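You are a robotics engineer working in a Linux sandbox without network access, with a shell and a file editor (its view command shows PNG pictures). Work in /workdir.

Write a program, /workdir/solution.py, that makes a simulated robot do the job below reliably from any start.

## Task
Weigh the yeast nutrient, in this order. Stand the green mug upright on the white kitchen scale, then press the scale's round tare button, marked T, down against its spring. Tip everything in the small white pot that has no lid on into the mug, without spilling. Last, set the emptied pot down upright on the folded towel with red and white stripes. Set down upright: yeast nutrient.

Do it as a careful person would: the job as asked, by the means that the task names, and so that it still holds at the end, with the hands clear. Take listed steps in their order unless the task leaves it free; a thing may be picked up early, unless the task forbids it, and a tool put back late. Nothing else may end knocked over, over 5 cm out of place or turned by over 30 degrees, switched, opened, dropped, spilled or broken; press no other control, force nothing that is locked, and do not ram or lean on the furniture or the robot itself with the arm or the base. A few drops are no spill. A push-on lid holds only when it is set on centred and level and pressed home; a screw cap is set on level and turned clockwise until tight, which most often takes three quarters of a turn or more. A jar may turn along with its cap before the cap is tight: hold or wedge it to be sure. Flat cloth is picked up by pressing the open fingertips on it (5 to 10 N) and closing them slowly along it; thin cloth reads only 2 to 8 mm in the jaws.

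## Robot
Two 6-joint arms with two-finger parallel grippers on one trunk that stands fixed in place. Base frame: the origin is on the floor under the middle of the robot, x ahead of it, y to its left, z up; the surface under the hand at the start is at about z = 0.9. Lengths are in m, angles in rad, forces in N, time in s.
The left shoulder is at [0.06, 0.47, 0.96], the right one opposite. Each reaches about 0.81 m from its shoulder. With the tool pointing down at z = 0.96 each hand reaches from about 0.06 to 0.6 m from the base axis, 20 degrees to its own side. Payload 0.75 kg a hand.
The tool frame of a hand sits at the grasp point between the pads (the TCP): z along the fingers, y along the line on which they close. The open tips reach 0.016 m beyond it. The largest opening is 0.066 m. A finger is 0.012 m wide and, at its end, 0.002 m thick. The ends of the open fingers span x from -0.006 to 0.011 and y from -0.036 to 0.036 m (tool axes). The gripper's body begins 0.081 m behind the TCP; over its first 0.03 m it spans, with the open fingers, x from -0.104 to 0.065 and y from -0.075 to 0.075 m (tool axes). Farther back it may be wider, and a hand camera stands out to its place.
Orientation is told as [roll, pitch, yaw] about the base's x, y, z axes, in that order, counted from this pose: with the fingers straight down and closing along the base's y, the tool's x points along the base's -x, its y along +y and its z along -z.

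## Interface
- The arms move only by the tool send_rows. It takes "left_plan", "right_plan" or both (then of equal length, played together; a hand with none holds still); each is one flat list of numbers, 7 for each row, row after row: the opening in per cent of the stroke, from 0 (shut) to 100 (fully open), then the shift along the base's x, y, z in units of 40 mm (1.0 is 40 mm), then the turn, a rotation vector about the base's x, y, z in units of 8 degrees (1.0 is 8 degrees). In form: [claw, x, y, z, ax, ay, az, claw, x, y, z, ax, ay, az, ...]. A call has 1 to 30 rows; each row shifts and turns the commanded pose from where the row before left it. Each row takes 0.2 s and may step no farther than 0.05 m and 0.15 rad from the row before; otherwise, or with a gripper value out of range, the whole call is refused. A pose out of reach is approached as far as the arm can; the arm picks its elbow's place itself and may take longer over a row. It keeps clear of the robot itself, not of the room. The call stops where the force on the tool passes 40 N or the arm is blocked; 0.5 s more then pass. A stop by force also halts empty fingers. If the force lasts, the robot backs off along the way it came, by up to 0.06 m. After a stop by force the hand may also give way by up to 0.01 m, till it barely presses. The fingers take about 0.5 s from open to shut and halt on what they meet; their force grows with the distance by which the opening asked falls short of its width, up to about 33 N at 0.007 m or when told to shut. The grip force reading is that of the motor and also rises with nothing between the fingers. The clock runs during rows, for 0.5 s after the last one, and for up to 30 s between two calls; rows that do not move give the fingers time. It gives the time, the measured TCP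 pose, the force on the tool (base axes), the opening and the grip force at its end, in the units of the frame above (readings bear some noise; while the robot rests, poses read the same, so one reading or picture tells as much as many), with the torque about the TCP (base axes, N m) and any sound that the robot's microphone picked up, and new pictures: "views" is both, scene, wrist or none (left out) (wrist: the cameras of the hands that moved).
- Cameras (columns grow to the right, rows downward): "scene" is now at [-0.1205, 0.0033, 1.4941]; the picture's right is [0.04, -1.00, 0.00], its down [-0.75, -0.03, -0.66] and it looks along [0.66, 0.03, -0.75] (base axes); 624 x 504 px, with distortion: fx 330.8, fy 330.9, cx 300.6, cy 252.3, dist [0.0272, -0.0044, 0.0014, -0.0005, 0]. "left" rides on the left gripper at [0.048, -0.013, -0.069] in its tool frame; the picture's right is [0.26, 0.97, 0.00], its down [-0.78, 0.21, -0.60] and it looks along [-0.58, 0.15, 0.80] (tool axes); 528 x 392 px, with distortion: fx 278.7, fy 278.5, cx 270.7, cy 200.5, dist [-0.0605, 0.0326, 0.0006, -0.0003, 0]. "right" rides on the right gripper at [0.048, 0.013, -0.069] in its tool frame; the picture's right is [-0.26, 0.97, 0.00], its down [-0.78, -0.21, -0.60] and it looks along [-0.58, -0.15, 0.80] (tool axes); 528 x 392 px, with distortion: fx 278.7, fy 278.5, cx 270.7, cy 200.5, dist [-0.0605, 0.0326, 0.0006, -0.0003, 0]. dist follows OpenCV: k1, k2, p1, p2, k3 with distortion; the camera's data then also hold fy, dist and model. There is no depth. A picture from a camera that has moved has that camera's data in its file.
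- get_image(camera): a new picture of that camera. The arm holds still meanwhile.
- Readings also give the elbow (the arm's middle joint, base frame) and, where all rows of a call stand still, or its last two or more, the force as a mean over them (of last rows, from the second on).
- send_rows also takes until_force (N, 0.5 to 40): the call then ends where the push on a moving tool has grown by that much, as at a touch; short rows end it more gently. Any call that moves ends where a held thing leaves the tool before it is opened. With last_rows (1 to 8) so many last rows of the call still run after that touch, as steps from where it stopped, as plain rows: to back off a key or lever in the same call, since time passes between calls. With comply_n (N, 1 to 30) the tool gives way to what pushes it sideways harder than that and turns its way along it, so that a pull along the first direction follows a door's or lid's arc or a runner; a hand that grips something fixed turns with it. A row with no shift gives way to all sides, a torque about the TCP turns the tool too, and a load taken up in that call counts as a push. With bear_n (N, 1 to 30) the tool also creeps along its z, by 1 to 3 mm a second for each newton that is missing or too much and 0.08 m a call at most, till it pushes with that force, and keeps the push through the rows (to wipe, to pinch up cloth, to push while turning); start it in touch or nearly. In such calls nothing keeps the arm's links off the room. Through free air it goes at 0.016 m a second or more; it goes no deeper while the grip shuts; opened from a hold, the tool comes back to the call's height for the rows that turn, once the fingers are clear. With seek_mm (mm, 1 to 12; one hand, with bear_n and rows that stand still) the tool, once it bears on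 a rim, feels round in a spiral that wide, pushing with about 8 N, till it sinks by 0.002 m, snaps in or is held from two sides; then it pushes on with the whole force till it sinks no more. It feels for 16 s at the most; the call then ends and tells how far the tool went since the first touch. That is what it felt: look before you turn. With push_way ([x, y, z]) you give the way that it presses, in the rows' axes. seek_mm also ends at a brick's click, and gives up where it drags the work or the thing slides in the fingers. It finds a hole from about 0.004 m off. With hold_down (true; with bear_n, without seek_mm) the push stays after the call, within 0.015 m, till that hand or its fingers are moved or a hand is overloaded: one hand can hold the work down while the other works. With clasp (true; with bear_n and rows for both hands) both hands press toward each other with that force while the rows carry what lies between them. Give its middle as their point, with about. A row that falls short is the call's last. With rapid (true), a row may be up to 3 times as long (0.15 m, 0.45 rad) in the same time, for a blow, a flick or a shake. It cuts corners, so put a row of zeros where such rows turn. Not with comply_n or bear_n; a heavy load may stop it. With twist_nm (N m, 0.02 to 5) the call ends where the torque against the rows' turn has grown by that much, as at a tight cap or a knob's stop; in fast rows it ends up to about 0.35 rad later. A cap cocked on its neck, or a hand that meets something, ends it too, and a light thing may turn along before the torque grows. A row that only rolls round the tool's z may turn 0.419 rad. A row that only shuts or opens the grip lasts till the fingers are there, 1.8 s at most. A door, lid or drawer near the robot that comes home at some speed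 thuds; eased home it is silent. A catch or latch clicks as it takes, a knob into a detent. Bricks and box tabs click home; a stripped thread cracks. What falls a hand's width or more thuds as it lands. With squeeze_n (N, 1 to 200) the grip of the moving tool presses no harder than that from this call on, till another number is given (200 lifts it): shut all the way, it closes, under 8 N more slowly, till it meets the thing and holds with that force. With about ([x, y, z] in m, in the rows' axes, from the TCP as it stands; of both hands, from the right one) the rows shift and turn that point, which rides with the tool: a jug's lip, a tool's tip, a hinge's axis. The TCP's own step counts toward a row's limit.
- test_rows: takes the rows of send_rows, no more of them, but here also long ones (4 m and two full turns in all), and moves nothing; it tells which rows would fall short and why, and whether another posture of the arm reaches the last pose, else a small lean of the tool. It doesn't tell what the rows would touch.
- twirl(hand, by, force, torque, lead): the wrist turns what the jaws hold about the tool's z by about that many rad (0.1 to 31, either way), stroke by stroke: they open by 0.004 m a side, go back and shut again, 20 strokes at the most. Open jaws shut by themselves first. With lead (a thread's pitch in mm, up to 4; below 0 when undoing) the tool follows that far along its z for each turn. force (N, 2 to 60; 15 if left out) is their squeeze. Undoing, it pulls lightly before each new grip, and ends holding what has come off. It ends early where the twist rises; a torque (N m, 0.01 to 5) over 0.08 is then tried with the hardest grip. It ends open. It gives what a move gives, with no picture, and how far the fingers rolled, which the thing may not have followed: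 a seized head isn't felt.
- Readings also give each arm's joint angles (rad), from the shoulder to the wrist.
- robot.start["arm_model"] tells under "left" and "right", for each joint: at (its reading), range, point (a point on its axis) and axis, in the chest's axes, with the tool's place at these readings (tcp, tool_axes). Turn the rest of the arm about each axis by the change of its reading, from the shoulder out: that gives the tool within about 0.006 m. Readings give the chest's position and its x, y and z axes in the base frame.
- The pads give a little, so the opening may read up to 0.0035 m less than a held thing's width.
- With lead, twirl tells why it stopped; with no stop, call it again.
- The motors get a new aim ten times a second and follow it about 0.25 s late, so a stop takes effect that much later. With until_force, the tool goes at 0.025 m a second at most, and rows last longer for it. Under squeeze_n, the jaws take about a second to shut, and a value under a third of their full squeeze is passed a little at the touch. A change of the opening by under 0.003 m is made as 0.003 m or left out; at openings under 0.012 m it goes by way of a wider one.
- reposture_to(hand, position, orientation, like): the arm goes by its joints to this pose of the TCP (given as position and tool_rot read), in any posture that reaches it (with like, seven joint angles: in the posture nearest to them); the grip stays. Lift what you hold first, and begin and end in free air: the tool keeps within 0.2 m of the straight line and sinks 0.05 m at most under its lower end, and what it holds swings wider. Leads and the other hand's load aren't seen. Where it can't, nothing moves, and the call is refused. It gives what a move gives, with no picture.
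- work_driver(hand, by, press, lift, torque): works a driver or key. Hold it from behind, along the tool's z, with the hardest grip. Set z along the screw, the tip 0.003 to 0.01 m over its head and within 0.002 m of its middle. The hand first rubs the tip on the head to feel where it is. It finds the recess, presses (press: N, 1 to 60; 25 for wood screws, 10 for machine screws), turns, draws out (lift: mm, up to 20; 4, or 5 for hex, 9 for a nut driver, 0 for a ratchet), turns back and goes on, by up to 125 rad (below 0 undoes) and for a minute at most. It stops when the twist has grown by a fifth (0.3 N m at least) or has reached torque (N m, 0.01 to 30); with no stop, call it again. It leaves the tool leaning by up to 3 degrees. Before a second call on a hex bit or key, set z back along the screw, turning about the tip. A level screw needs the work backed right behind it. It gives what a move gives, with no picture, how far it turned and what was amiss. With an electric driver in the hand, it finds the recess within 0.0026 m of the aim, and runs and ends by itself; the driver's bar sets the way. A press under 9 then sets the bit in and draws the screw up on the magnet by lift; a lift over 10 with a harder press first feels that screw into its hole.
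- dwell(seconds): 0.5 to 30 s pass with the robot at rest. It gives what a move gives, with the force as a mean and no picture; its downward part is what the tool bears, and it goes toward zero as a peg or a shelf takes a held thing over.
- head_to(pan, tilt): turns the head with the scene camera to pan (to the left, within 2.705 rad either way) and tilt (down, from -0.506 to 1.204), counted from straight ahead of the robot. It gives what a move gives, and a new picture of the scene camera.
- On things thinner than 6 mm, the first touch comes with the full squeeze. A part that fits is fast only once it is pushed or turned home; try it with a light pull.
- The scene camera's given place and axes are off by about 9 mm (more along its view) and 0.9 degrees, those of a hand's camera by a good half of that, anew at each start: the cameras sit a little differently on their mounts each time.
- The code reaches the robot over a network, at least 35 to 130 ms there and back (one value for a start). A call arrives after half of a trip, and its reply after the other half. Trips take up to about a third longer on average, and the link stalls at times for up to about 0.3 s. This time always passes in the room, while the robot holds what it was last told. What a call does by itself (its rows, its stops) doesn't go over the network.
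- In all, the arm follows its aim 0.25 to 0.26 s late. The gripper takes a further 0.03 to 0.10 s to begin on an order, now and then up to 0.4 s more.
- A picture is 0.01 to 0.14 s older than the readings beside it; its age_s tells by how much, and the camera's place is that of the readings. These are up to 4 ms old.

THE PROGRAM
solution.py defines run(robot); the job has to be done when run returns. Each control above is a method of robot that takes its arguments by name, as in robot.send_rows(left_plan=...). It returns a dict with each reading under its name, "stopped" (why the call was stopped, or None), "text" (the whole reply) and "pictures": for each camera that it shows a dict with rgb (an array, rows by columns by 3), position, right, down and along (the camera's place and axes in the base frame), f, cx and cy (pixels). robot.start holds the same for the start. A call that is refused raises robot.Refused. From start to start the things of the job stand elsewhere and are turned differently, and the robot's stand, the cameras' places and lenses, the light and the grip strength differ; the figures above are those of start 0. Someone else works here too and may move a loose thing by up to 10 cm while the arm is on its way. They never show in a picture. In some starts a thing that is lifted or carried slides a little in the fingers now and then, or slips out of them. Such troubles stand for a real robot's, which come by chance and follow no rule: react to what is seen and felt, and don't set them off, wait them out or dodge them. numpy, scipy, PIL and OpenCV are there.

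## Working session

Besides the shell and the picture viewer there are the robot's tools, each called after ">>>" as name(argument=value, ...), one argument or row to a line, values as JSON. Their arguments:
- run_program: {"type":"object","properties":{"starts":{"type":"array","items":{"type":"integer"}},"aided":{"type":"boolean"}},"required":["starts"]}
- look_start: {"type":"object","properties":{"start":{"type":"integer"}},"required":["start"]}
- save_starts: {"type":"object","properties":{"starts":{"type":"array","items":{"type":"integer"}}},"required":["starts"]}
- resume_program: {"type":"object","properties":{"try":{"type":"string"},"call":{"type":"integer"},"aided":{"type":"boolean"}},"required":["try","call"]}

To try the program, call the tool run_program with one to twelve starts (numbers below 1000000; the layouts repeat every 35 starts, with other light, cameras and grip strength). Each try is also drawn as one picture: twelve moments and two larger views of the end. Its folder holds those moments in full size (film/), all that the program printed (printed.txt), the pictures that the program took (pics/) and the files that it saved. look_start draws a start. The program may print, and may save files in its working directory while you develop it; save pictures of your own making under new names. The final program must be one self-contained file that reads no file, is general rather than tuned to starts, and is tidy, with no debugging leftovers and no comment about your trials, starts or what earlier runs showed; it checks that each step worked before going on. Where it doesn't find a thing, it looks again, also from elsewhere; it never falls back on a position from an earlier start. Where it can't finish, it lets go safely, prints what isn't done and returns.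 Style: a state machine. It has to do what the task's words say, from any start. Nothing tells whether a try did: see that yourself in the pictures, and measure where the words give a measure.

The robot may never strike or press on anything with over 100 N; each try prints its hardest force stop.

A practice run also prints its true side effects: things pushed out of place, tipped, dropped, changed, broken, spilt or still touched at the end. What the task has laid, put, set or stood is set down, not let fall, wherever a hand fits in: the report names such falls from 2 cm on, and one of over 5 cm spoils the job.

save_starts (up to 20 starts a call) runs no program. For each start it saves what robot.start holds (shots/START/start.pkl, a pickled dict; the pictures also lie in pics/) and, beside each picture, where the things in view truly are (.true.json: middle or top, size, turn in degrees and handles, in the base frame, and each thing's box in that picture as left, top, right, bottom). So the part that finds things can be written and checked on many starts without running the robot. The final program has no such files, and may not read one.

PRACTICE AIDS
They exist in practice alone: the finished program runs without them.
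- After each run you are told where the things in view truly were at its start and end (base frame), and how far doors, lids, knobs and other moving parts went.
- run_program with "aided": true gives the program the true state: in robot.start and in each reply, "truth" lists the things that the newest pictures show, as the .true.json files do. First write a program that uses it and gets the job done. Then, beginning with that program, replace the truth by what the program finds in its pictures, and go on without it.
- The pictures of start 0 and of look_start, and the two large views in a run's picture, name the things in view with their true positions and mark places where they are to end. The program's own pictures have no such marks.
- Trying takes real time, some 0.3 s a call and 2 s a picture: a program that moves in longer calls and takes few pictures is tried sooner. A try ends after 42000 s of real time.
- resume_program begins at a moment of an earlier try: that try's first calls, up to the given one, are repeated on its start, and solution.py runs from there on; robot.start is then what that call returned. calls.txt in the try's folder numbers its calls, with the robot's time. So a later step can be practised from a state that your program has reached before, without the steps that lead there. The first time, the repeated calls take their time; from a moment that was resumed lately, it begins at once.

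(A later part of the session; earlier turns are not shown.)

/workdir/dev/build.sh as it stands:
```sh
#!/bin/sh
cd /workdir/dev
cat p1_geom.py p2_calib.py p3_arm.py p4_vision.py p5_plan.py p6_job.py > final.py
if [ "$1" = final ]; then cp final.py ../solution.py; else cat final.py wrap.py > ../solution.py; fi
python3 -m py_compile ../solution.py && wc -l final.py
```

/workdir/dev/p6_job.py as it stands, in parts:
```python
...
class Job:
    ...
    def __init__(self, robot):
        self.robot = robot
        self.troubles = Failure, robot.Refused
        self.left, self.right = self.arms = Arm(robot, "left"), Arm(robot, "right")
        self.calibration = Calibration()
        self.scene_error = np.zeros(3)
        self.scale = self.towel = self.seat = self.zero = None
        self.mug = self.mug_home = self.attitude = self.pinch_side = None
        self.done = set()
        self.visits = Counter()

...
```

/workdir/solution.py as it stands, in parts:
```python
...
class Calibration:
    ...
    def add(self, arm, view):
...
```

```bash
cd /workdir/dev; cat p1_geom.py p2_calib.py
```

```text
from collections import Counter, namedtuple
from copy import copy
from itertools import product

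import cv2
import numpy as np
from scipy.spatial.transform import Rotation

# ---------------------------------------------------------------- geometry

COUNTER = 0.9
UP = np.array([0.0, 0.0, 1.0])
rad = np.radians


def rotation(vector):
    return Rotation.from_rotvec(np.asarray(vector, float)).as_matrix()


def turn_of(matrix):
    return Rotation.from_matrix(matrix).as_rotvec()


def about_y(angle):
    c, s = np.cos(angle), np.sin(angle)
    return np.array([[c, 0, s], [0, 1, 0], [-s, 0, c]])


def about_z(angle):
    c, s = np.cos(angle), np.sin(angle)
    return np.array([[c, -s, 0], [s, c, 0], [0, 0, 1]])


def wrap(angle):
    return (angle + np.pi) % (2 * np.pi) - np.pi


def ramp(value, low, high):
    return np.clip((value - low) / (high - low), 0, 1)


def unit(vectors):
    return vectors / (np.linalg.norm(vectors, axis=-1, keepdims=True) + 1e-12)


def heading(azimuth):
    return np.stack([np.cos(azimuth), np.sin(azimuth), np.zeros_like(azimuth, float)], -1)


def bearing(vector):
    return float(np.arctan2(vector[1], vector[0]))


def at_height(point, z):
    return np.array([point[0], point[1], z])


def apart(a, b):
    """Distance of two points in the plan."""
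    return float(np.hypot(a[0] - b[0], a[1] - b[1]))


def aim(azimuth, pitch, roll=0.0):
    """Tool axes that point along an azimuth, pitched below the horizon and rolled about themselves."""
    return about_z(azimuth) @ about_y(pitch + np.pi / 2) @ about_z(roll)


class Failure(Exception):
    """A step could not be done."""


# ---------------------------------------------------------------- kinematics

class Chain:
    """One arm's links. Joints: waist, shoulder, elbow, forearm roll, wrist pitch, wrist roll."""

    USED = [0, 1, 3, 4, 5, 6]
    UPPER = np.array([0.0597, 0.0, 0.3])
    FORE, HAND = 0.3, 0.1996

    def __init__(self, side, start):
        model = start["arm_model"][side]
        self.sign = 1 if side == "right" else -1
        self.shoulder = np.array(start["chest position"]) + model["point"][1]
        self.limits = np.array(model["range"])[self.USED]

    def links(self, q):
        """Elbow, wrist and TCP, and the axes of the forearm and the tool."""
        upper = about_z(self.sign * q[0]) @ about_y(q[1])
        fore = upper @ about_y(q[2])
        tool = fore @ about_z(self.sign * q[3]) @ about_y(q[4]) @ about_z(self.sign * q[5])
        elbow = self.shoulder + upper @ self.UPPER
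        wrist = elbow + self.FORE * fore[:, 2]
        return elbow, wrist, wrist + self.HAND * tool[:, 2], fore, tool

    def forward(self, q):
        _, _, tcp, _, tool = self.links(q)
        return tcp, tool

    def inverse(self, tcp, tool):
        """Joint angles with the elbow up and the wrist bent the positive way; None if out of reach."""
        wrist = tcp - self.HAND * tool[:, 2] - self.shoulder
        out, upper = np.hypot(wrist[0], wrist[1]), np.linalg.norm(self.UPPER)
        cosine = (wrist @ wrist - upper ** 2 - self.FORE ** 2) / (2 * upper * self.FORE)
        if abs(cosine) > 1:
            return None
        bend, crank = np.arccos(cosine), np.arctan2(self.UPPER[0], self.UPPER[2])
        lean = np.arctan2(out, wrist[2]) - np.arctan2(self.FORE * np.sin(bend), upper + self.FORE * cosine)
        waist = bearing(wrist)
        m = (about_z(waist) @ about_y(lean + bend)).T @ tool
        return np.array([self.sign * waist, lean - crank, bend + crank,
                         self.sign * np.arctan2(m[1, 2], m[0, 2]), np.arccos(np.clip(m[2, 2], -1, 1)),
                         self.sign * np.arctan2(m[2, 1], -m[2, 0])])

    def comfortable(self, q):
        """Whether a posture keeps off the joints' ends, full stretch and the straight wrist."""
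        return (q is not None and q[2] > 0.62 and q[4] > 0.26
                and bool(np.all(q > self.limits[:, 0] + 0.16) and np.all(q < self.limits[:, 1] - 0.16)))

    def give(self, q, load):
        """How far gravity pulls each joint beyond its command, and the half width of its friction band."""
        elbow, wrist, tcp, _, _ = self.links(q)
        out = heading(self.sign * q[0])
        upper, fore, hand = (elbow - self.shoulder) @ out, (wrist - elbow) @ out, (tcp - wrist) @ out
        shoulder_sag = 0.058 * upper + 0.0445 * fore + 0.009 * hand + 0.003 * load * (upper + fore + hand)
        elbow_sag = 0.024 * fore + 0.038 * hand + 0.005 * load * (fore + hand)
        sag = np.array([0.0, shoulder_sag, elbow_sag, 0.0, 0.0, 0.0])
        band = np.array([0.0026, 0.0074 + 0.54 * abs(shoulder_sag), 0.007, 0.003, 0.004, 0.003])
        return sag, band


def finger_points(opening, side):
    """Points of a finger's hull in the tool's axes."""
    return np.array([[0.003 + edge * (0.006 + 0.35 * min(back, 0.06)), side * (opening / 2 + y), 0.016 - back]
                     for back in np.linspace(0, 0.09, 10) for edge in (-1, 1) for y in (0, 0.003 + 0.35 * back)])


def box_points(low, high, counts):
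    spans = [np.linspace(*span) for span in zip(low, high, counts)]
    return np.stack(np.meshgrid(*spans), -1).reshape(-1, len(spans))


BODY_POINTS = np.vstack([box_points((-0.104, -0.075, -0.111), (0.065, 0.075, -0.081), (12, 11, 2)),
                         box_points((0.03, -0.03, -0.081), (0.062, 0.03, -0.064), (3, 5, 2)),
                         box_points((-0.04, -0.04, -0.2), (0.04, 0.04, -0.13), (3, 3, 3))])


def hand_points(opening):
    return np.vstack([finger_points(opening, 1), finger_points(opening, -1), BODY_POINTS])


# ---------------------------------------------------------------- pictures

class View:
    """A picture with its lens, its place and its axes (columns: right, down, along)."""

    def __init__(self, picture):
        self.rgb = np.ascontiguousarray(picture["rgb"])
        self.focal = np.array([picture["f"], picture.get("fy", picture["f"])], float)
        self.centre = np.array([picture["cx"], picture["cy"]], float)
        self.dist = np.array(picture.get("dist", np.zeros(5)), float)
        self.place = np.array(picture["position"], float)
        self.axes = Rotation.from_matrix(
            np.array([picture["right"], picture["down"], picture["along"]], float).T).as_matrix()
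        self.hidden = np.zeros(self.rgb.shape[:2], np.uint8)
        self.tones = {}

    def tone(self, name, blur):
        """How white, green, red or plain (free of colour) each pixel is."""
        key = name, round(blur, 1)
        if key not in self.tones:
            r, g, b = cv2.GaussianBlur(self.rgb.astype(np.float32), (0, 0), 0.5).transpose(2, 0, 1)
            if name == "white":
                image = np.log(np.minimum(np.minimum(r, g), b) + 8) / 0.8
            elif name == "green":
                image = ramp((g - np.maximum(r, b)) / (g + 10), 0.08, 0.3)
            elif name == "red":
                image = ramp((r - np.maximum(g, b)) / (r + 10), 0.2, 0.45)
            else:
                tint = np.log((np.stack([r, b], -1) + 10) / (g[..., None] + 10))
                image = 1 - ramp(np.linalg.norm(tint - np.median(tint, (0, 1)), axis=-1), 0.15, 0.4)
            self.tones[key] = cv2.GaussianBlur(image.astype(np.float32), (0, 0), max(key[1], 0.3))
        return self.tones[key]

    def grain(self):
        """Which way edges run at each pixel, however faint: cosine and sine of twice the angle."""
        image = cv2.GaussianBlur(np.log(self.rgb.astype(np.float32) + 15), (0, 0), 1.2)
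        gu, gv = (cv2.Sobel(image, -1, *order, scale=1 / 8) for order in ((1, 0), (0, 1)))
        strength = (gu * gu + gv * gv).sum(-1, keepdims=True) + 0.015 ** 2
        return np.stack([(gv * gv - gu * gu).sum(-1), -2 * (gu * gv).sum(-1)], -1) / strength

    def turned(self, axes):
        """The same picture, told in a frame with these axes."""
        view = copy(self)
        view.place, view.axes = self.place @ axes, axes.T @ self.axes
        return view

    def hide(self, points):
        """Marks the part of the picture that a convex body covers."""
        points = points[(points - self.place) @ self.axes[:, 2] > 0.008]
        if len(points) > 2:
            hull = cv2.convexHull(np.clip(self.project(points)[0], -5000, 5000).astype(np.int32))
            cv2.fillConvexPoly(self.hidden, hull, 1)
            cv2.polylines(self.hidden, [hull], True, 1, 5)

    def project(self, points):
        """Pixels of points of the base frame, and which of them lie in the picture."""
        local = (np.asarray(points, float) - self.place) @ self.axes
        depth = np.maximum(local[..., 2], 0.005)
        x, y = local[..., 0] / depth, local[..., 1] / depth
        r2 = x * x + y * y
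        k1, k2, p1, p2, _ = self.dist
        capped = np.minimum(r2, 3.0)
        gain = 1 + capped * (k1 + k2 * capped)
        u = self.focal[0] * (x * gain + 2 * p1 * x * y + p2 * (r2 + 2 * x * x)) + self.centre[0]
        v = self.focal[1] * (y * gain + 2 * p2 * x * y + p1 * (r2 + 2 * y * y)) + self.centre[1]
        rows, columns = self.hidden.shape
        inside = (local[..., 2] > 0.005) & (r2 < 3.0) & (u > 2) & (v > 2) & (u < columns - 3) & (v < rows - 3)
        return np.stack([u, v], -1), inside

    def rays(self, pixels):
        """Directions of pixels in the camera's own axes."""
        lens = np.array([[self.focal[0], 0, self.centre[0]], [0, self.focal[1], self.centre[1]], [0, 0, 1]])
        flat = cv2.undistortPoints(np.asarray(pixels, float).reshape(-1, 1, 2), lens, self.dist)[:, 0]
        return np.c_[flat, np.ones(len(flat))]

    def sample(self, image, points):
        """Values of an image of this view at points of the base frame, and which of them are seen."""
        pixels, inside = self.project(points)
        flat = np.clip(pixels.reshape(-1, 2), -9, 9999).astype(np.float32)
        count = len(flat)
        table = np.resize(flat, (-(-count // 512), 512, 2))
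        values = cv2.remap(image, table, None, cv2.INTER_LINEAR).reshape(-1, *image.shape[2:])[:count]
        hidden = cv2.remap(self.hidden, table, None, cv2.INTER_NEAREST).ravel()[:count]
        return values.reshape(inside.shape + image.shape[2:]), inside & (hidden == 0).reshape(inside.shape)


def plan_grid(low, high, step, z):
    """Points of a level rectangle; the first index runs along x, the second along y."""
    x, y = np.meshgrid(np.arange(low[0], high[0], step), np.arange(low[1], high[1], step), indexing="ij")
    return np.stack([x, y, np.full_like(x, z)], -1)


def meet_plane(place, directions, z):
    return place + directions * ((z - place[..., 2:]) / directions[..., 2:])


# ---------------------------------------------------------------- calibration

class Calibration:
    """Finds the joints' offsets and the hand cameras' mounts from pictures of the speckled counter.

    A speck that two pictures show has to come out at one place on the counter from both.
    """

    ARM_SPREAD = np.r_[rad([1.5, 1.0, 1.0, 3.0, 3.0, 4.0]), [0.004] * 3, rad([0.5] * 3)]
    SHOT_SPREAD = np.r_[[0.0005] * 3, rad([0.1] * 3)]
    SPECK_SPREAD = 0.001

    def __init__(self):
        self.shots, self.matches = [], []

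    @staticmethod
    def specks(view):
        """SIFT features of the counter, seen from straight above: places, descriptors and rays."""
        grid = plan_grid((0.2, -0.45), (0.75, 0.45), 0.001, COUNTER)
        rgb, seen = view.sample(view.rgb, grid)
        grey = cv2.cvtColor(rgb, cv2.COLOR_RGB2GRAY).astype(np.float32)
        detail = grey - cv2.GaussianBlur(grey, (0, 0), 8)
        contrast = np.sqrt(cv2.GaussianBlur(detail ** 2, (0, 0), 8))
        colour = cv2.GaussianBlur((rgb.max(2) - rgb.min(2)).astype(np.float32), (0, 0), 3)
        near = ((grid - view.place) ** 2).sum(-1) < 0.9 * (view.place[2] - COUNTER)
        usable = cv2.erode((seen & near & (colour < 28) & (contrast > 2.5)).astype(np.uint8), np.ones((9, 9)))
        even = np.clip(128 + 40 * detail / (contrast + 2), 0, 255).astype(np.uint8)
        sift = cv2.SIFT_create()
        keys = sorted(sift.detect(even, usable), key=lambda k: -k.response)[:1500]
        if len(keys) < 20:
            return None
        keys, descriptors = sift.compute(even, keys)
        places = grid[0, 0] + 0.001 * np.array([[k.pt[1] - 0.25, k.pt[0] - 0.25, 0] for k in keys])
        return places[:, :2], descriptors, view.rays(view.project(places)[0])

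    def add(self, arm, view):
        specks = self.specks(view)
        if specks is None:
            return
        places, descriptors, rays = specks
        for index, (_, _, (other_places, other_descriptors, other_rays)) in enumerate(self.shots):
            pairs = cv2.BFMatcher().knnMatch(descriptors, other_descriptors, 2)
            pairs = np.array([(a.queryIdx, a.trainIdx) for a, b in pairs if a.distance < 0.8 * b.distance], int)
            pairs = pairs.reshape(-1, 2)
            pairs = pairs[np.linalg.norm(places[pairs[:, 0]] - other_places[pairs[:, 1]], axis=1) < 0.08]
            if len(pairs) < 15:
                continue
            _, agree = cv2.findHomography(1000 * places[pairs[:, 0]], 1000 * other_places[pairs[:, 1]],
                                          cv2.RANSAC, 1.2)
            pairs = pairs[agree.ravel() > 0] if agree is not None else pairs[:0]
            if len(pairs) >= 15:
                pairs = pairs[np.linspace(0, len(pairs) - 1, min(len(pairs), 30)).astype(int)]
                self.matches.append((len(self.shots), index, rays[pairs[:, 0]], other_rays[pairs[:, 1]]))
        self.shots.append((arm, arm.read.copy(), specks))

    def linked(self, arm):
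        """How many of an arm's pictures share specks with another picture."""
        return sum(self.shots[i][0] is arm for i in {i for match in self.matches for i in match[:2]})

    def solve(self):
        """Sets the errors of every arm that has pictures; gives the specks' median misfit as an angle."""
        arms = list(dict.fromkeys(shot[0] for shot in self.shots))
        first = np.concatenate([np.full(len(m[2]), m[0]) for m in self.matches])
        second = np.concatenate([np.full(len(m[2]), m[1]) for m in self.matches])
        rays = [np.concatenate([m[k] for m in self.matches]) for k in (2, 3)]
        size = 12 * len(arms)

        def misfit(x):
            errors = x[:size].reshape(-1, 12) * self.ARM_SPREAD
            noise = x[size:].reshape(-1, 6) * self.SHOT_SPREAD
            poses = [arm.camera(joints, errors[arms.index(arm)]) for arm, joints, _ in self.shots]
            places = np.array([pose[0] for pose in poses]) + noise[:, :3]
            axes = rotation(noise[:, 3:]) @ np.array([pose[1] for pose in poses])
            a, b = (meet_plane(places[k], np.einsum("nij,nj->ni", axes[k], r), COUNTER)
                    for k, r in zip((first, second), rays))
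            ranges = np.linalg.norm(a - places[first], axis=1) + np.linalg.norm(b - places[second], axis=1)
            return ((a - b)[:, :2] / ranges[:, None]).ravel() / self.SPECK_SPREAD

        x = np.zeros(size + 6 * len(self.shots))
        for width in (60, 20, 6, 2, 1.5, 1.5):
            now = misfit(x)
            slope = np.array([(misfit(x + 1e-3 * nudge) - now) / 1e-3 for nudge in np.eye(len(x))])
            weighted = slope / (1 + (now / width) ** 2)
            x -= np.linalg.solve(weighted @ slope.T + np.eye(len(x)), weighted @ now + x)
        for arm, errors in zip(arms, x[:size].reshape(-1, 12)):
            arm.errors = errors * self.ARM_SPREAD
        return float(np.median(np.abs(misfit(x)))) * self.SPECK_SPREAD
```

```bash
cd /workdir/dev; cat p3_arm.py p5_plan.py
```

```text
# ---------------------------------------------------------------- arms

def eased(count):
    """Fractions of a move that starts and ends softly."""
    t = np.arange(1, count + 1) / count
    return t * t * (3 - 2 * t)


Hold = namedtuple("Hold", "thing widths load opening origin tool")
Hold.__doc__ = "What a hand holds: the jaws' range, its weight, the opening that frees it, and where it was taken."


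class Arm:
    """Moves one arm to true poses, making up for its joints' offsets, sag and friction."""

    STROKE = 0.066

    def __init__(self, robot, side):
        self.robot, self.side = robot, side
        self.chain = Chain(side, robot.start)
        self.errors = np.zeros(12)
        self.hold, self.load, self.opening = None, 0.0, self.STROKE
        self.note(robot.start)
        self.home = self.read.copy()
        self.command = self.resting_command()
        view = View(robot.start["pictures"][side])
        tcp, tool = self.chain.forward(self.read)
        self.mount = tool.T @ (view.place - tcp), tool.T @ view.axes

    def note(self, reply):
        self.read = np.array(reply[self.side + "_joint angles"], float)[Chain.USED]
        self.width = reply[self.side + "_grip_width"]
        self.heard = str(reply.get("heard") or "")

    def resting_command(self):
        return self.read - 0.8 * self.chain.give(self.read, self.load)[0]

    @property
    def posture(self):
        return self.read + self.errors[:6]

    @property
    def tcp(self):
        return self.chain.forward(self.posture)[0]

    @property
    def tool(self):
        return self.chain.forward(self.posture)[1]

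    def camera(self, read, errors):
        tcp, tool = self.chain.forward(read + errors[:6])
        return tcp + tool @ (self.mount[0] + errors[6:9]), tool @ rotation(errors[9:]) @ self.mount[1]

    def look(self):
        """A picture of the hand's camera from its true place."""
        view = View(self.send([self.command], views="wrist")["pictures"][self.side])
        view.place, view.axes = self.camera(self.read, self.errors)
        for side in (1, -1):
            view.hide(self.tcp + finger_points(self.width, side) @ self.tool.T)
        return view

    def hide_in(self, view):
        """Marks what the arm covers in another camera's picture."""
        elbow, wrist, tcp, _, tool = self.chain.links(self.posture)
        girth = box_points([-0.035] * 3, [0.035] * 3, [2] * 3)
        for a, b in ((self.chain.shoulder, elbow), (elbow, wrist)):
            view.hide(np.vstack([a + girth, b + girth]))
        for points in (BODY_POINTS, finger_points(self.width, 1), finger_points(self.width, -1)):
            view.hide(tcp + points @ tool.T)

    def send(self, commands, **options):
        """Plays joint commands as rows, one or more for each."""
        rows = []
        for command in commands:
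            (p0, r0), (p1, r1) = self.chain.forward(self.command), self.chain.forward(command)
            shift, turn = p1 - p0, turn_of(r1 @ r0.T)
            parts = 1 + int(max(np.linalg.norm(shift) / 0.049, np.linalg.norm(turn) / 0.148))
            rows += parts * [[100 * self.opening / self.STROKE, *(shift / parts / 0.04), *(turn / parts / rad(8))]]
            self.command = command
        for first in range(0, len(rows), 30):
            plan = [float(x) for row in rows[first:first + 30] for x in row]
            reply = self.robot.send_rows(**{self.side + "_plan": plan}, **options)
            self.note(reply)
            if reply["stopped"]:
                self.command = self.resting_command()
                raise Failure(f"the {self.side} arm stopped: {reply['stopped']}")
        return reply

    def follow(self, postures, free=True):
        """Goes through true postures, each joint's command leading it by the width of its friction.

        After a move through free air, what is left of the error corrects the reckoned command.
        """
        goals = np.array(postures) - self.errors[:6]
        at, ways = self.read.copy(), np.zeros(6)
        sag, band = self.chain.give(at, self.load)
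        ahead = goals[min(2, len(goals) - 1)] - at
        commands = [np.where(np.abs(ahead) > 0.0009, at + np.sign(ahead) * band - sag, self.command)]
        for goal in goals:
            sag, band = self.chain.give(goal, self.load)
            moving = np.abs(goal - at) > 0.0009
            ways = np.where(moving, np.sign(goal - at), ways)
            at = np.where(moving, goal, at)
            commands.append(np.where(ways != 0, at + ways * band - sag, commands[-1]))
        self.send(commands + commands[-1:])
        if free:
            self.command = self.command + 0.4 * np.clip(self.read - at, -0.05, 0.05)

    def solve(self, tcp, tool):
        posture = self.chain.inverse(np.asarray(tcp, float), tool)
        if posture is None:
            raise Failure(f"the {self.side} arm cannot reach {np.round(tcp, 3)}")
        return posture

    def swing(self, posture, pace=0.04):
        """Goes to a posture by the joints."""
        start = self.posture
        way = np.linalg.norm(self.chain.forward(posture)[0] - self.tcp)
        count = int(np.ceil(1.5 * max(way / pace, np.abs(posture - start).max() / 0.14))) + 1
        self.follow([start + (posture - start) * t for t in eased(count)])

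    def line(self, tcp, tool=None, pace=0.02, free=True):
        """Goes to a pose on a straight line; pace is the longest step of a row."""
        p0, r0 = self.tcp, self.tool
        turn = np.zeros(3) if tool is None else turn_of(tool @ r0.T)
        count = int(np.ceil(1.5 * max(np.linalg.norm(tcp - p0) / pace, np.linalg.norm(turn) / (4 * pace)))) + 1
        self.follow([self.solve(p0 + (tcp - p0) * t, rotation(turn * t) @ r0) for t in eased(count)], free)

    def reach(self, tcp, tool, pace=0.02, within=0.002):
        """Goes to a pose on a straight line and corrects till it is there."""
        for _ in range(4):
            self.line(tcp, tool, pace)
            if np.linalg.norm((self.tcp - tcp) * [1, 1, 0.6]) < within:
                break

    def grip(self, opening, rows=3, **options):
        self.opening = opening
        self.send(rows * [self.command], **options)

    def take(self, hold, **options):
        self.hold = hold
        self.grip(0.0, 7, **options)
        self.check_hold()
        self.load = hold.load

    def holding(self):
        return self.hold is not None and self.hold.widths[0] < self.width < self.hold.widths[1]

    def check_hold(self):
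        if not self.holding():
            raise Failure(f"the {self.hold.thing.name} is not in the fingers")

    def lower(self, tcp, tool, doubt=0.015):
        """Lowers what it holds till the hand no longer sinks, which should be at this pose or up to doubt above it."""
        self.reach(tcp + doubt * UP, tool, 0.01)
        for height in np.arange(doubt - 0.006, -0.03, -0.004):
            self.check_hold()
            self.line(tcp + height * UP, tool, 0.005, free=False)
            if self.tcp[2] - tcp[2] - height > 0.006:
                return
        raise Failure(f"nothing bears the {self.hold.thing.name}")

    def put_back(self):
        """Stands what it holds where it was taken."""
        if self.holding():
            self.rise(self.tcp[2] + 0.04)
            self.line(at_height(self.hold.origin, self.tcp[2]), self.hold.tool)
            self.lower(self.hold.origin, self.hold.tool, 0.045)

    def release(self):
        """Takes the push off, opens and draws the fingers straight back."""
        if self.hold is None:
            return
        opening, self.hold, self.load = self.hold.opening, None, 0.0
        self.send([self.read - self.chain.give(self.read, 0.0)[0]])
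        self.grip(opening, 5)
        self.line(self.tcp - 0.065 * self.tool[:, 2], pace=0.01)

    def rise(self, height):
        """Goes straight up toward a height, as far as the arm reaches."""
        for z in np.arange(height, self.tcp[2], -0.02):
            if self.chain.comfortable(self.chain.inverse(at_height(self.tcp, z), self.tool)):
                self.line(at_height(self.tcp, z))
                return

    def park(self):
        """Takes the empty hand up and out of the way."""
        if np.abs(self.posture - self.home).max() > 0.1:
            self.rise(1.1)
            self.opening = self.STROKE
            self.swing(self.home)


# ---------------------------------------------------------------- poses

LIFT, POT_PITCH, POT_SWERVE = 0.03, rad(32), rad(-20)
POT_SEAT = Seat([0.005, 0.0, -0.032] @ aim(0.0, POT_PITCH), aim(0.0, POT_PITCH).T)


def first_fit(chain, options, what):
    """The first option, a list of (tcp, tool), that the arm takes with its elbow well bent; else any it takes."""
    fallback = None
    for poses in options:
        postures = [chain.inverse(*pose) for pose in poses]
        if all(chain.comfortable(q) for q in postures):
            if all(0.92 < q[2] < 2.6 for q in postures):
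                return poses
            fallback = poses if fallback is None or min(q[2] for q in postures) < 0.92 else fallback
    if fallback is None:
        raise Failure(f"{what} is out of reach")
    return fallback


def viewpoint(arm, target, distance, steepest, swerve=0.0):
    """A pose, pitched by up to so many degrees, from which the hand's camera sees the target beyond its fingers."""
    sight = unit(arm.mount[1] @ [0.0, -0.28, 1.0])
    azimuths = bearing(target - arm.chain.shoulder) + swerve * np.array([1.0, 0.5, 0.0])
    tools = (aim(azimuth, pitch) for azimuth in azimuths for pitch in rad(np.arange(steepest, 45, -5)))
    options = ([(target - tool @ (distance * sight + arm.mount[0]), tool)] for tool in tools)
    return first_fit(arm.chain, options, "the view")[0]


def watchpoint(arm, scale):
    """A pose beside the scale from which the hand's camera sees the display and the mug."""
    azimuth = bearing(scale.place - arm.chain.shoulder)
    return at_height(scale.place, 1.1) - 0.22 * heading(azimuth), aim(azimuth - rad(11), rad(58))


def rim_pinch(foot, axes, azimuth, pitch, side, roll=0.0):
    """The pose that pinches a mug's rim on one side. The flatter the fingers lie, the less fits into the mouth."""
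    offset = (MUG.RADIUS - 0.005) * heading(azimuth + side * np.pi / 2) + 0.005 * heading(azimuth)
    depth = np.interp(pitch, rad([43, 72]), [0.006, 0.018])
    return foot + axes @ (offset + (MUG.HEIGHT - depth) * UP), axes @ aim(azimuth, pitch, roll)


def rim_pinches(chain, mug, pan, side):
    """Poses that pinch the upright mug: where it stands, and on the pan."""
    def pinch(place, pitch):
        return rim_pinch(place, np.eye(3), bearing(place - chain.shoulder) + side * rad(10), pitch, side)

    spot = pan - 0.012 * heading(bearing(pan - chain.shoulder))
    options = ([pinch(mug, pitch), pinch(spot, pitch), pinch(at_height(mug, pan[2] + LIFT), pitch),
                pinch(spot + LIFT * UP, pitch)] for pitch in rad(np.arange(72, 37, -1.5)))
    return first_fit(chain, options, "the mug")[:2]


def righting(chain, mug, spot, blocks):
    """Poses that pinch a toppled mug, lift it, hold it upright over a spot and stand it there.

    A mug that is lifted on its side swings toward the line of the fingers, so it is stood with steeper ones.
    """
    lean = np.hypot(*mug.axes[:2, 2])
    hand, loop = hand_points(0.03), mug.foot + MUG.loop(np.array(0.0)) @ mug.axes.T
    wall = np.vstack([MUG.RADIUS * heading(MUG.YAWS[::6]) + z * UP for z in (0.0, MUG.HEIGHT)])
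    body = np.vstack([mug.foot + wall @ mug.axes.T, loop])

    def pinches(foot, axes, *way):
        """Pinches all round the rim that the hand can come to, each with the posture that lifts it."""
        for azimuth in MUG.YAWS[::2]:
            tcp, tool = rim_pinch(foot, axes, azimuth, *way)
            back = tcp - 0.07 * tool[:, 2]
            stops = [tcp, back, back + 0.05 * UP, at_height(tcp, COUNTER + 0.125 + 0.035 * lean)]
            postures = [chain.inverse(stop, tool) for stop in stops]
            if (all(chain.comfortable(q) and np.abs(q - postures[0]).max() < 1.5 for q in postures)
                    and all(clearance(stop + hand @ tool.T, blocks) > 0.01 for stop in stops)
                    and np.linalg.norm((tcp + hand @ tool.T)[:, None] - loop, axis=-1).min() > 0.018):
                yield (tcp, tool), postures[-1]

    ways = []
    for pitch, side, roll in product(rad([58, 52, 46, 40]), (1, -1), (0.0, np.pi)):
        for (take, start), (stand, end) in product(pinches(mug.foot, mug.axes, pitch, side, roll),
                                                   pinches(spot, np.eye(3), pitch + rad(15) * lean, side, roll)):
            cost = np.linalg.norm(end - start) - 3 * pitch + 15 * max(0.0, 0.92 - min(start[2], end[2]))
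            ways.append((cost, take, start, end, stand))
    for _, take, start, end, stand in sorted(ways, key=lambda way: way[0]):
        points = np.vstack([hand, (body - take[0]) @ take[1]])
        poses = [chain.forward(q) for q in np.linspace(start, end, 12)]
        if all(clearance(tcp + points @ tool.T, blocks) > 0.01 for tcp, tool in poses):
            return take, poses[0], poses[-1], stand
    raise Failure("the toppled mug is out of reach")


def button_press(chain, button, blocks):
    """The pose with the shut fingertips on the button that keeps the hand off the things nearby."""
    ways = sorted(((pitch, swerve, roll) for pitch in range(50, 86, 5) for swerve in range(-45, 46, 15)
                   for roll in range(-135, 136, 45)),
                  key=lambda way: abs(way[0] - 72) + 0.3 * abs(way[1]) + 0.2 * abs(way[2]))
    points = hand_points(0.0)

    def options():
        for pitch, swerve, roll in rad(ways):
            tool = aim(bearing(button - chain.shoulder) + swerve, pitch, roll)
            tcp = button - tool @ [0.003, 0.0, 0.015]
            poses = [(tcp - back * tool[:, 2], tool) for back in (0.0, 0.04, 0.08, 0.12)]
            if all(clearance(p + points @ tool.T, blocks) > 0.012 for p, _ in poses):
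                yield poses

    return first_fit(chain, options(), "the tare button")[0]


def pot_grasp(chain, pot, blocks):
    """The pose that takes the pot round its body from behind, with the hand off the things nearby."""
    points = hand_points(Arm.STROKE)

    def options():
        for margin in (0.008, 0.002, -0.004):
            for swerve in POT_SWERVE - rad(np.arange(0, 80, 7.5)):
                tool = aim(bearing(pot - chain.shoulder) + swerve, POT_PITCH)
                tcp = pot - tool @ POT_SEAT.foot
                poses = [(tcp, tool), (tcp - 0.06 * tool[:, 2], tool), (tcp - 0.07 * tool[:, 2] + 0.04 * UP, tool)]
                if all(clearance(p + points @ tool.T, blocks) > margin for p, _ in poses):
                    yield poses

    return first_fit(chain, options(), "the pot")[0]


def pour_path(chain, mug, seat):
    """Poses that roll the pot from upright to nearly upside down, its lip low over the mug's mouth."""
    ring = POT.RADIUS * heading(rad(np.arange(0, 360, 22.5)))
    wall = np.vstack([ring + height * UP for height in np.linspace(0, POT.HEIGHT, 5)])
    points = np.vstack([hand_points(2 * POT.RADIUS), seat.foot + wall @ seat.axes.T])
    azimuth = bearing(mug - chain.shoulder) + POT_SWERVE
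    steps = np.arange(45)
    pitches = np.interp(steps, [0, 26, 36, 44], rad([28, 12, 9, -10]))
    rolls = np.interp(steps, [0, 36, 44], rad([-12, -172, -178]))
    path = []
    for pitch, roll in zip(pitches, rolls):
        tool = aim(azimuth, pitch, roll)
        mouth = tool @ seat.axes[:, 2]
        tilt, way = np.arccos(mouth[2]), heading(bearing(mouth))
        lip = tool @ seat.foot + POT.HEIGHT * mouth + POT.MOUTH * (way * np.cos(tilt) - UP * np.sin(tilt))
        tcp = at_height(mug - 0.006 * (way + heading(azimuth)) - lip, 0.0)
        hand = tcp + points @ tool.T
        floors = [np.where(beside(hand, block) < 0.008, block.height, 0.005) for block in MUG.blocks(mug)]
        tcp[2] = mug[2] + 0.012 + (np.max(floors, 0) - hand[:, 2]).max()
        path.append((tcp, tool))
    heights = (np.array([tcp[2] for tcp, _ in path]) - 0.012 * np.abs(steps[:, None] - steps)).max(1)
    return [(at_height(tcp, z), tool) for (tcp, tool), z in zip(path, heights)]
```

```bash
cd /workdir/dev; cat p4_vision.py
```

```text
# ---------------------------------------------------------------- things

Edge = namedtuple("Edge", "tone points outward depth weight either", defaults=(1.0, 1.0, False))
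Edge.__doc__ = "A line in a thing's own frame. The tone is stronger on its inner side, unless either side may be."
Found = namedtuple("Found", "place yaw score")
Block = namedtuple("Block", "place radius height yaw half", defaults=(0.0, (0.0, 0.0)))
Block.__doc__ = "An upright obstacle: a rectangle grown by a radius."
Attitude = namedtuple("Attitude", "foot axes score")
Attitude.__doc__ = "How the mug stands or lies: the middle of its foot and its axes (x to the handle, z to the mouth)."
Seat = namedtuple("Seat", "foot axes")
Seat.__doc__ = "How the pot sits in the fingers: the middle of its foot and its axes (ahead, left, up), in the tool's."


def beside(points, block):
    """How far points lie outside a block's footprint."""
    local = np.abs((points - block.place) @ about_z(block.yaw))[..., :2] - block.half
    return np.linalg.norm(np.maximum(local, 0), axis=-1) - block.radius


def clearance(points, blocks):
    return min(np.maximum(beside(points, block), points[:, 2] - block.place[2] - block.height).min()
               for block in blocks)


def arc(tone, radius, z, eye, front, outward, **more):
    """The part of a level circle that faces the eye, or the rest; outward is given as (radial, up)."""
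    half = np.arccos(np.clip(radius / max(eye[0], 1e-6), -1, 1))
    angles = np.linspace(-half, half, 14) if front else np.linspace(half, 2 * np.pi - half, 14)
    return Edge(tone, radius * heading(angles) + z * UP, outward[0] * heading(angles) + outward[1] * UP, **more)


def flanks(tone, radius, low, high, eye, **more):
    """The two lines along which an upright cylinder's wall turns out of sight."""
    half = np.arccos(np.clip(radius / max(eye[0], 1e-6), -1, 1))
    heights = np.linspace(low, high, 2 + int((high - low) / 0.004))[:, None]
    return [Edge(tone, radius * heading(a) + heights * UP, heading(a), **more) for a in (half, -half)]


def sides(tone, middle, half, inset, heights, sign=1, **more):
    """The four sides of a rectangle; heights gives the z of the side with a given normal."""
    edges = []
    for k in range(4):
        out, along = heading(k * np.pi / 2), heading((k + 1) * np.pi / 2)
        steps = np.linspace(-1, 1, 12)[:, None] * (half[1 - k % 2] - inset)
        points = at_height(middle, heights(out)) + half[k % 2] * out + steps * along
        edges.append(Edge(tone, points, sign * out, **more))
    return edges


class Thing:
    """A model that is fitted to pictures by its edges. The frame of a round thing turns toward the eye."""

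    name = ""
    period = 0.0
    coarse, fine, contrast, sure = 0.008, 0.0005, 0.7, 0.45

    def edges(self, eye):
        raise NotImplementedError

    def match(self, view, places, yaws, step):
        """How well the picture shows the thing at each pose: 1 is a clear edge all round."""
        toward = view.place - places
        if self.period:
            eye = about_z(-np.median(yaws)) @ np.median(toward, 0)
        else:
            yaws = np.arctan2(toward[:, 1], toward[:, 0])
            eye = np.array([np.median(np.hypot(toward[:, 0], toward[:, 1])), 0, toward[0, 2]])
        pixel = np.linalg.norm(eye) / view.focal[0]
        gap = max(0.9 * step, 1.3 * pixel)
        ahead, left = heading(yaws)[:, None], heading(yaws + np.pi / 2)[:, None]
        total, seen_weight, all_weight = 0.0, 0.0, 0.0
        for edge in self.edges(eye):
            across = np.cross(np.gradient(edge.points, axis=0), UP if self.period else edge.points - eye)
            across = unit(across) * np.sign((across * edge.outward).sum(-1, keepdims=True))
            image = view.tone(edge.tone, 0.4 * min(gap, edge.depth) / pixel)
            (inner, inner_seen), (outer, outer_seen) = (
                view.sample(image, places[:, None] + p[:, :1] * ahead + p[:, 1:2] * left + p[:, 2:] * UP)
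                for p in (edge.points - min(gap, edge.depth) * across, edge.points + gap * across))
            seen = edge.weight * (inner_seen & outer_seen)
            contrast = (seen * np.tanh((inner - outer) / self.contrast)).sum(1)
            total += np.maximum(contrast, -0.7 * contrast) if edge.either else contrast
            seen_weight += seen.sum(1)
            all_weight += edge.weight * len(edge.points)
        return total / np.maximum(seen_weight, 0.4 * all_weight)

    def best(self, view, centre, reach, step, yaws):
        """Poses on a grid round a centre, the best fit first."""
        x, y = (np.arange(-np.ceil(r / step), np.ceil(r / step) + 1) * step for r in np.broadcast_to(reach, 2))
        places = centre + np.stack(np.meshgrid(x, y, 0.0), -1).reshape(-1, 3)
        scores = np.array([self.match(view, places, np.full(len(places), yaw), step) for yaw in yaws])
        for index in np.argsort(-scores.max(0)):
            yield Found(places[index], yaws[scores[:, index].argmax()], float(scores[:, index].max()))

    def candidates(self, view, centre, reach, count, yaw=None):
        """The best separate fits within reach of a centre, and the one at the centre itself, refined."""
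        turn = rad(12)
        if not self.period:
            yaws = [0.0]
        else:
            yaws = np.arange(0, self.period, turn) if yaw is None else yaw + turn * np.arange(-2, 3)
        rough = []
        for found in self.best(view, centre, reach, self.coarse, yaws):
            if all(apart(found.place, other.place) > 4 * self.coarse for other in rough):
                rough.append(found)
                if len(rough) == count:
                    break
        refined = []
        for found in rough + [Found(centre, np.median(yaws), 0.0)]:
            step = self.coarse
            while step > self.fine:
                step /= 2
                yaws = found.yaw + turn * step / self.coarse * np.arange(-2, 3) if self.period else [0.0]
                found = next(self.best(view, found.place, 3 * step, step, yaws))
            score = self.match(view, found.place[None], np.array([found.yaw]), self.coarse / 2)[0]
            refined.append(found._replace(score=float(score)))
        return sorted(refined, key=lambda found: -found.score)

    def find(self, view, centre, reach, yaw=None):
        """The thing's pose within reach of a centre, or None where the picture doesn't show it."""
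        found = self.candidates(view, centre, reach, 2 if np.max(reach) < 0.1 else 4, yaw)[0]
        return found if found.score > self.sure else None

    def shown(self, view, place):
        """How well a picture, which may show little of a round thing, agrees with its being at this place."""
        return self.match(view, place[None], np.zeros(1), 0.006)[0]


class Mug(Thing):
    name = "green mug"
    RADIUS, HEIGHT, HANDLE = 0.039, 0.095, 0.078
    YAWS = rad(np.arange(0, 360, 5))
    LOOP = np.array([[0.047, 0.054, 0.06, 0.064, 0.068, 0.07, 0.071, 0.069, 0.065, 0.06, 0.054, 0.047],
                     [0.018, 0.023, 0.03, 0.037, 0.044, 0.051, 0.058, 0.066, 0.072, 0.077, 0.079, 0.079]])
    sure, certain, steepest = 0.35, 0.45, 70

    def edges(self, eye):
        """The wall tapers toward the foot, whose corner is rounded. An end that faces the eye counts double."""
        foot, mouth = float(eye[2] < 0), float(eye[2] > self.HEIGHT)
        return [*flanks("green", self.RADIUS - 0.0018, 0.008, 0.046, eye),
                *flanks("green", self.RADIUS - 0.0005, 0.052, self.HEIGHT - 0.004, eye),
                arc("green", self.RADIUS - 0.003 - 0.002 * foot, 0.0, eye, True, (1 - 2 * foot, -1), weight=1 + foot),
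                arc("green", self.RADIUS - 0.001, self.HEIGHT, eye, True, (1 - 2 * mouth, 1), weight=1 + mouth)]

    def loop(self, yaws):
        """Points along the handle, for each way that it may point."""
        return heading(yaws)[..., None, :] * self.LOOP[0, :, None] + self.LOOP[1, :, None] * UP

    def handle(self, view, place):
        """Evidence for the handle at each of YAWS; it is nil where the mug itself would hide it."""
        points = place + self.loop(self.YAWS)
        green, seen = view.sample(view.tone("green", 0.5), points)
        ring = place + 1.1 * self.RADIUS * heading(self.YAWS)
        outline = view.project(np.vstack([ring, ring + self.HEIGHT * UP]))[0]
        body = np.zeros_like(view.hidden)
        cv2.fillConvexPoly(body, cv2.convexHull(np.clip(outline, -5000, 5000).astype(np.int32)), 1)
        return ((green - 0.3) * (seen & (view.sample(body, points)[0] == 0))).sum(1)

    def glimpse(self, view, centre, reach):
        """Roughly where its middle is, however it stands or lies; None where nothing green shows."""
        cells = plan_grid(centre[:2] - reach, centre[:2] + reach, 0.005, COUNTER + self.HEIGHT / 2)
        green, seen = view.sample(view.tone("green", 0.5), cells)
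        green = cv2.GaussianBlur(green * seen, (0, 0), 5)
        return cells.reshape(-1, 3)[green.argmax()] if green.max() > 0.4 else None

    def attitude(self, views, near):
        """Fits it, leaning or lying any way, to pictures from several sides; None if they don't show it."""
        def shifted(middle, axes, step, count):
            middles = middle + step * box_points([-count] * 3, [count] * 3, [2 * count + 1] * 3)
            feet = middles @ axes - self.HEIGHT / 2 * UP
            scores = np.mean([self.match(view.turned(axes), feet, None, step) for view in views], 0)
            return scores.max(), middles[scores.argmax()], axes

        def refined(middle, axes):
            for step in (0.008, 0.004, 0.004, 0.002, 0.001, 0.001):
                turns = 15 * step * box_points((-1, -1, 0), (1, 1, 0), (3, 3, 1))
                _, middle, axes = max((shifted(middle, axes @ rotation(turn), step, 1) for turn in turns),
                                      key=lambda fit: fit[0])
            foot = middle - self.HEIGHT / 2 * axes[:, 2]
            handle = sum(self.handle(view.turned(axes), foot @ axes) for view in views)
            return Attitude(foot, axes @ about_z(self.YAWS[handle.argmax()]),
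                            shifted(middle, axes, 0.003, 0)[0] + 0.01 * handle.max())

        ways = [about_z(yaw) @ about_y(tilt) for tilt in rad([15, 78, 90]) for yaw in rad(np.arange(0, 360, 20))]
        rough = sorted((shifted(near, axes, 0.012, 3) for axes in ways), key=lambda fit: -fit[0])[:3]
        fits = [refined(middle, axes @ about_y(flip)) for _, middle, axes in rough for flip in (0.0, np.pi)]
        return max((fit for fit in fits if fit.axes[2, 2] > -0.5 and fit.score > self.certain),
                   key=lambda fit: fit.score, default=None)

    def blocks(self, place):
        """The room that it takes with its handle pointing any way."""
        return [Block(place, self.RADIUS, self.HEIGHT), Block(place, self.HANDLE - 0.01, self.HEIGHT - 0.005),
                Block(place, self.HANDLE, self.HEIGHT - 0.018)]


class Pot(Thing):
    name = "open white pot"
    RADIUS, NECK, MOUTH, HEIGHT = 0.024, 0.0202, 0.0188, 0.06
    coarse, contrast, sure, certain, steepest = 0.004, 0.35, 0.4, 0.65, 90

    def edges(self, eye):
        edges = (flanks("white", self.RADIUS, 0.003, 0.04, eye, either=True)
                 + [arc("white", self.RADIUS - 0.001, 0.001, eye, True, (1, -1)),
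                    arc("white", self.NECK, self.HEIGHT, eye, eye[2] < self.HEIGHT, (0, 1), depth=0.001, either=True)])
        if eye[2] - self.HEIGHT > 0.3 * eye[0]:
            return edges + [arc("white", self.MOUTH, self.HEIGHT, eye, True, (-1, 1), weight=2.0),
                            arc("white", self.MOUTH, self.HEIGHT, eye, False, (-1, -1), depth=0.001)]
        return edges + flanks("white", self.NECK, 0.049, 0.059, eye, either=True)

    def match(self, view, places, yaws, step):
        """What is coloured all over is not the pot."""
        inside = box_points((-0.01, -0.01, 0.012), (0.01, 0.01, 0.056), (2, 2, 4))
        plain, _ = view.sample(view.tone("plain", 0.5), places[:, None] + inside)
        return super().match(view, places, yaws, step) * ramp(plain.mean(1), 0.3, 0.8)

    def seat(self, view, tcp, tool, meant):
        """Fits its outline, near the seat that was meant, in the holding hand's picture; None if that is unclear."""
        middle = self.HEIGHT / 2 * UP
        origin, axes = tcp + tool @ (meant.foot + meant.axes @ middle), tool @ meant.axes
        facing = about_z(bearing((view.place - origin) @ axes))
        eye = (view.place - origin) @ axes @ facing + middle
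        edges = (flanks("white", self.RADIUS, 0.002, 0.04, eye) + flanks("white", self.NECK, 0.051, 0.059, eye)
                 + [arc("white", self.RADIUS - 0.0005, 0.0005, eye, True, (1, -1)),
                    arc("white", self.NECK, self.HEIGHT, eye, True, (0, 1))])
        lines = [(edge.points - middle) @ facing.T for edge in edges]
        du, dv = unit(np.vstack([np.gradient(view.project(origin + line @ axes.T)[0], axis=0) for line in lines])).T
        ways, grain = np.c_[du * du - dv * dv, 2 * du * dv], view.grain()
        best = np.zeros((1, 4))
        for step, counts, keep in ((0.002, [10, 1, 12, 6], 8), (0.001, [2, 1, 1, 2], 3), (0.0005, [2, 2, 2, 2], 1)):
            nudges = box_points(np.negative(counts), counts, 2 * np.array(counts) + 1) * step * [1, 1, 1, 30]
            slides = (best[:, None] + nudges).reshape(-1, 4)
            points = np.vstack(lines) @ rotation(slides[:, 3:] * [0, -1, 0]) + slides[:, None, :3]
            found, _ = view.sample(cv2.GaussianBlur(grain, (0, 0), 1500 * step), origin + points @ axes.T)
            scores = (found * ways).sum(-1).mean(1)
            best = slides[np.argsort(-scores)[:keep]]
        if scores.max() < 0.45:
            return None
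        shift, lean = best[0, :3], about_y(best[0, 3])
        return Seat(meant.foot + meant.axes @ (middle + shift - lean @ middle), meant.axes @ lean)


class Scale(Thing):
    """Its frame lies under the middle of the pan, with x pointing away from the display."""

    name = "kitchen scale"
    HEIGHT, MIDDLE, HALF = 0.018, np.array([-0.018, 0.0, 0.0]), (0.11, 0.085)
    DISPLAY, BUTTON = np.array([-0.104, 0.0, 0.018]), np.array([-0.104, -0.055, 0.021])
    period, coarse, fine = 2 * np.pi, 0.016, 0.001

    def edges(self, eye):
        def outline_height(out):
            return 0.004 if (eye - self.MIDDLE) @ out > np.abs(out[:2]) @ self.HALF else self.HEIGHT - 0.001

        rim = heading(np.linspace(0, 2 * np.pi, 12, endpoint=False))
        return (sides("white", self.MIDDLE, self.HALF, 0.02, outline_height)
                + sides("white", self.DISPLAY, (0.012, 0.03), 0.002, lambda _: self.HEIGHT, -1, depth=0.004, weight=0.3)
                + [Edge("white", self.BUTTON - 0.002 * UP + 0.009 * rim, -rim, depth=0.004)])

    def point(self, scale, local):
        return scale.place + local @ about_z(scale.yaw).T

    def block(self, scale):
        return Block(self.point(scale, self.MIDDLE), 0.02, self.HEIGHT, scale.yaw, np.array(self.HALF) - 0.02)

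    def back_row(self, scale):
        """The back of the counter, where the kettle and the jars stand."""
        return Block(scale.place + [0.69, 0.0, 0.0], 0.0, 0.4, 0.0, (0.5, 1.0))

    def ink(self, view, scale):
        """The display's figures, dark as 1, at 0.5 mm a cell; None where it is out of sight."""
        cells = plan_grid((-0.012, -0.03), (0.012, 0.03), 0.0005, 0.0) + self.DISPLAY
        grey, seen = view.sample(view.rgb[..., 1].astype(np.float32), self.point(scale, cells))
        if seen.mean() < 0.97:
            return None
        grey = cv2.GaussianBlur(grey, (0, 0), 1.0)
        paper = cv2.morphologyEx(grey, cv2.MORPH_CLOSE, np.ones((21, 21)))
        dark = (1 - grey / (paper + 1))[6:-6, 5:-5]
        return np.clip(dark / max(np.percentile(dark, 97), 0.2), 0, 1)

    @staticmethod
    def figures(ink):
        """How many figures stand before the unit."""
        columns = np.flatnonzero((ink > 0.6).sum(0) > 3)
        return 0 if len(columns) == 0 else int(round((np.ptp(columns) * 0.0005 - 0.0185) / 0.01))

    @staticmethod
    def change(ink, other):
        """How much two readings differ where they differ most, once they are laid on each other."""
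        scores = cv2.matchTemplate(ink, other[4:-4, 4:-4], cv2.TM_SQDIFF)
        row, column = np.unravel_index(scores.argmin(), scores.shape)
        aligned = np.roll(ink, (4 - row, 4 - column), (0, 1))
        return float(cv2.blur(np.abs(aligned - other)[4:-4, 4:-4], (7, 7)).max())


class Button(Thing):
    name = "tare button"
    coarse, fine = 0.003, 0.0004

    def edges(self, eye):
        return [arc("white", 0.009, -0.003, eye, True, (-1, 1), depth=0.003),
                arc("white", 0.009, 0.0, eye, False, (-1, -1), depth=0.003)]


class Towel(Thing):
    name = "striped towel"
    HEIGHT, HALF = 0.017, (0.076, 0.076)
    period, coarse, fine, sure = np.pi / 2, 0.02, 0.005, 0.35

    def edges(self, eye):
        return sides("red", np.zeros(3), self.HALF, 0.012, lambda _: 0.003)

    def match(self, view, places, yaws, step):
        """The stripes are blurred into one tone."""
        return super().match(view, places, yaws, max(step, 0.015))

    def block(self, towel):
        return Block(towel.place, 0.0, self.HEIGHT, towel.yaw, self.HALF)


MUG, POT, SCALE, BUTTON, TOWEL = Mug(), Pot(), Scale(), Button(), Towel()
```

```bash
cd /workdir/dev; mkdir -p v22; cp p[1-6]_*.py v22/; ./build.sh final; awk 'length>120{print FILENAME": "FNR}' ../solution.py; python3 -m pyflakes ../solution.py 2>&1 | head; python3 - <<'E'
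import ast,re,collections
s=open('/workdir/solution.py').read()
t=ast.parse(s)
names=set()
for n in ast.walk(t):
    if isinstance(n,(ast.FunctionDef,ast.ClassDef)): names.add(n.name)
    if isinstance(n,ast.Name) and isinstance(n.ctx,ast.Store): names.add(n.id)
    if isinstance(n,ast.Attribute) and isinstance(n.ctx,ast.Store): names.add(n.attr)
for n in sorted(names):
    if len(re.findall(r'\b'+re.escape(n)+r'\b',s))<2: print('once:',n)
E
grep -n -i "truth\|open(\|start [0-9]\|trial\|debug\|dbg" ../solution.py; head -12 ../solution.py; tail -4 ../solution.py
```

```text
1407 final.py
python3.13: No module named pyflakes
from collections import Counter, namedtuple
from copy import copy
from itertools import product

import cv2
import numpy as np
from scipy.spatial.transform import Rotation

# ---------------------------------------------------------------- geometry

COUNTER = 0.9
UP = np.array([0.0, 0.0, 1.0])


def run(robot):
    Job(robot).run()
```

```bash
cd /workdir/dev; python3 - <<'E'
p='p1_geom.py';s=open(p).read()
if not s.startswith('"""'):
    s='''"""Weighs the yeast nutrient: mug onto the scale, tare, pour, emptied pot onto the striped towel.

The left hand moves the mug and watches the scale; the right hand presses the button and pours.
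Things are found by fitting their edges to pictures. Job, at the end, is the state machine.
"""
'''+s
open(p,'w').write(s)
p='p6_job.py';s=open(p).read()
s=s.replace("self.troubles = Failure, robot.Refused","self.troubles = Failure, robot.Refused, ValueError, cv2.error")
open(p,'w').write(s)
E
./build.sh final; md5sum ../solution.py; cat insides.py; cat brief.sh
```

```text
1412 final.py
3dac44afe4153e1b5891516ef931328a  ../solution.py
from lib import *
import glob
ims=[]
for f in sorted(sum([glob.glob(f'../runs/{p}*/log.pkl') for p in sys.argv[1:]],[])):
    run=f.split('/')[2];V=load(run)['views'];T=open(f'../runs/{run}/trace.txt').read().split('\n')
    import re
    for st in('== take_pot','== review'):
        k=max(i for i,l in enumerate(T) if l.startswith(st)) if any(l.startswith(st) for l in T) else None
        if k is None: continue
        ms=[re.match(r'\s+find open white pot v(\d+)r \[(.*?)\].* score (\S+)/',l) for l in T[k:]];ms=[m for m in ms if m and float(m[3])>0.65]
        if not ms: continue
        m=ms[0];v=mkview(V[int(m[1])]);p=np.array(m[2].split(),float);c=v.project(p+0.045*UP)[0]
        im=cv2.resize(cv2.getRectSubPix(v.rgb,(84,84),tuple(map(float,c))),None,fx=2.4,fy=2.4,interpolation=cv2.INTER_CUBIC);cv2.putText(im,run[9:],(4,16),0,0.5,(255,255,0),1);ims.append(im)
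tile(ims,8,'z.png')
#!/bin/sh
# one line per run: lowest scores and events
for r in "$@"; do python3 - "$r" <<'P'
import sys,re,collections
r=sys.argv[1];T=open(f'/workdir/runs/{r}/trace.txt').read().split('\n');st='';S=collections.defaultdict(list);ev=[]
for l in T:
    if l.startswith('=='): st=l.split()[1]
    m=re.match(r'\s+find (.*) v\d+(\w) .* score (\S+)/\S+( NONE)?',l)
    if m: S[m[1].split()[-1]+m[2]].append(m[3][1:]+('!' if m[4] else ''))
    m=re.match(r'\s+shown (.*) v\d+ (\S+)',l)
    if m: S['sh'+m[1].split()[-1]].append(m[2].lstrip('0'))
    m=re.match(r'\s+(change|figures|calib|seat)(?: v\d+)? (.*)',l)
    if m: S[m[1][:3]].append(m[2])
    m=re.match(r'\s+hold (\w) #\d+ w (\S+)',l)
    if m and (not S['w'+m[1]] or abs(float(S['w'+m[1]][-1])-1000*float(m[2]))>0.6): S['w'+m[1]].append(f'{1000*float(m[2]):.1f}')
    if 'FAIL' in l or ('STOP' in l and 'click' not in l) or 'Error' in l: ev.append(st+':'+l.strip()[:150])
print(r,' | '.join(k+' '+' '.join(v) for k,v in S.items()));[print('   ',e) for e in ev]
P
done
```

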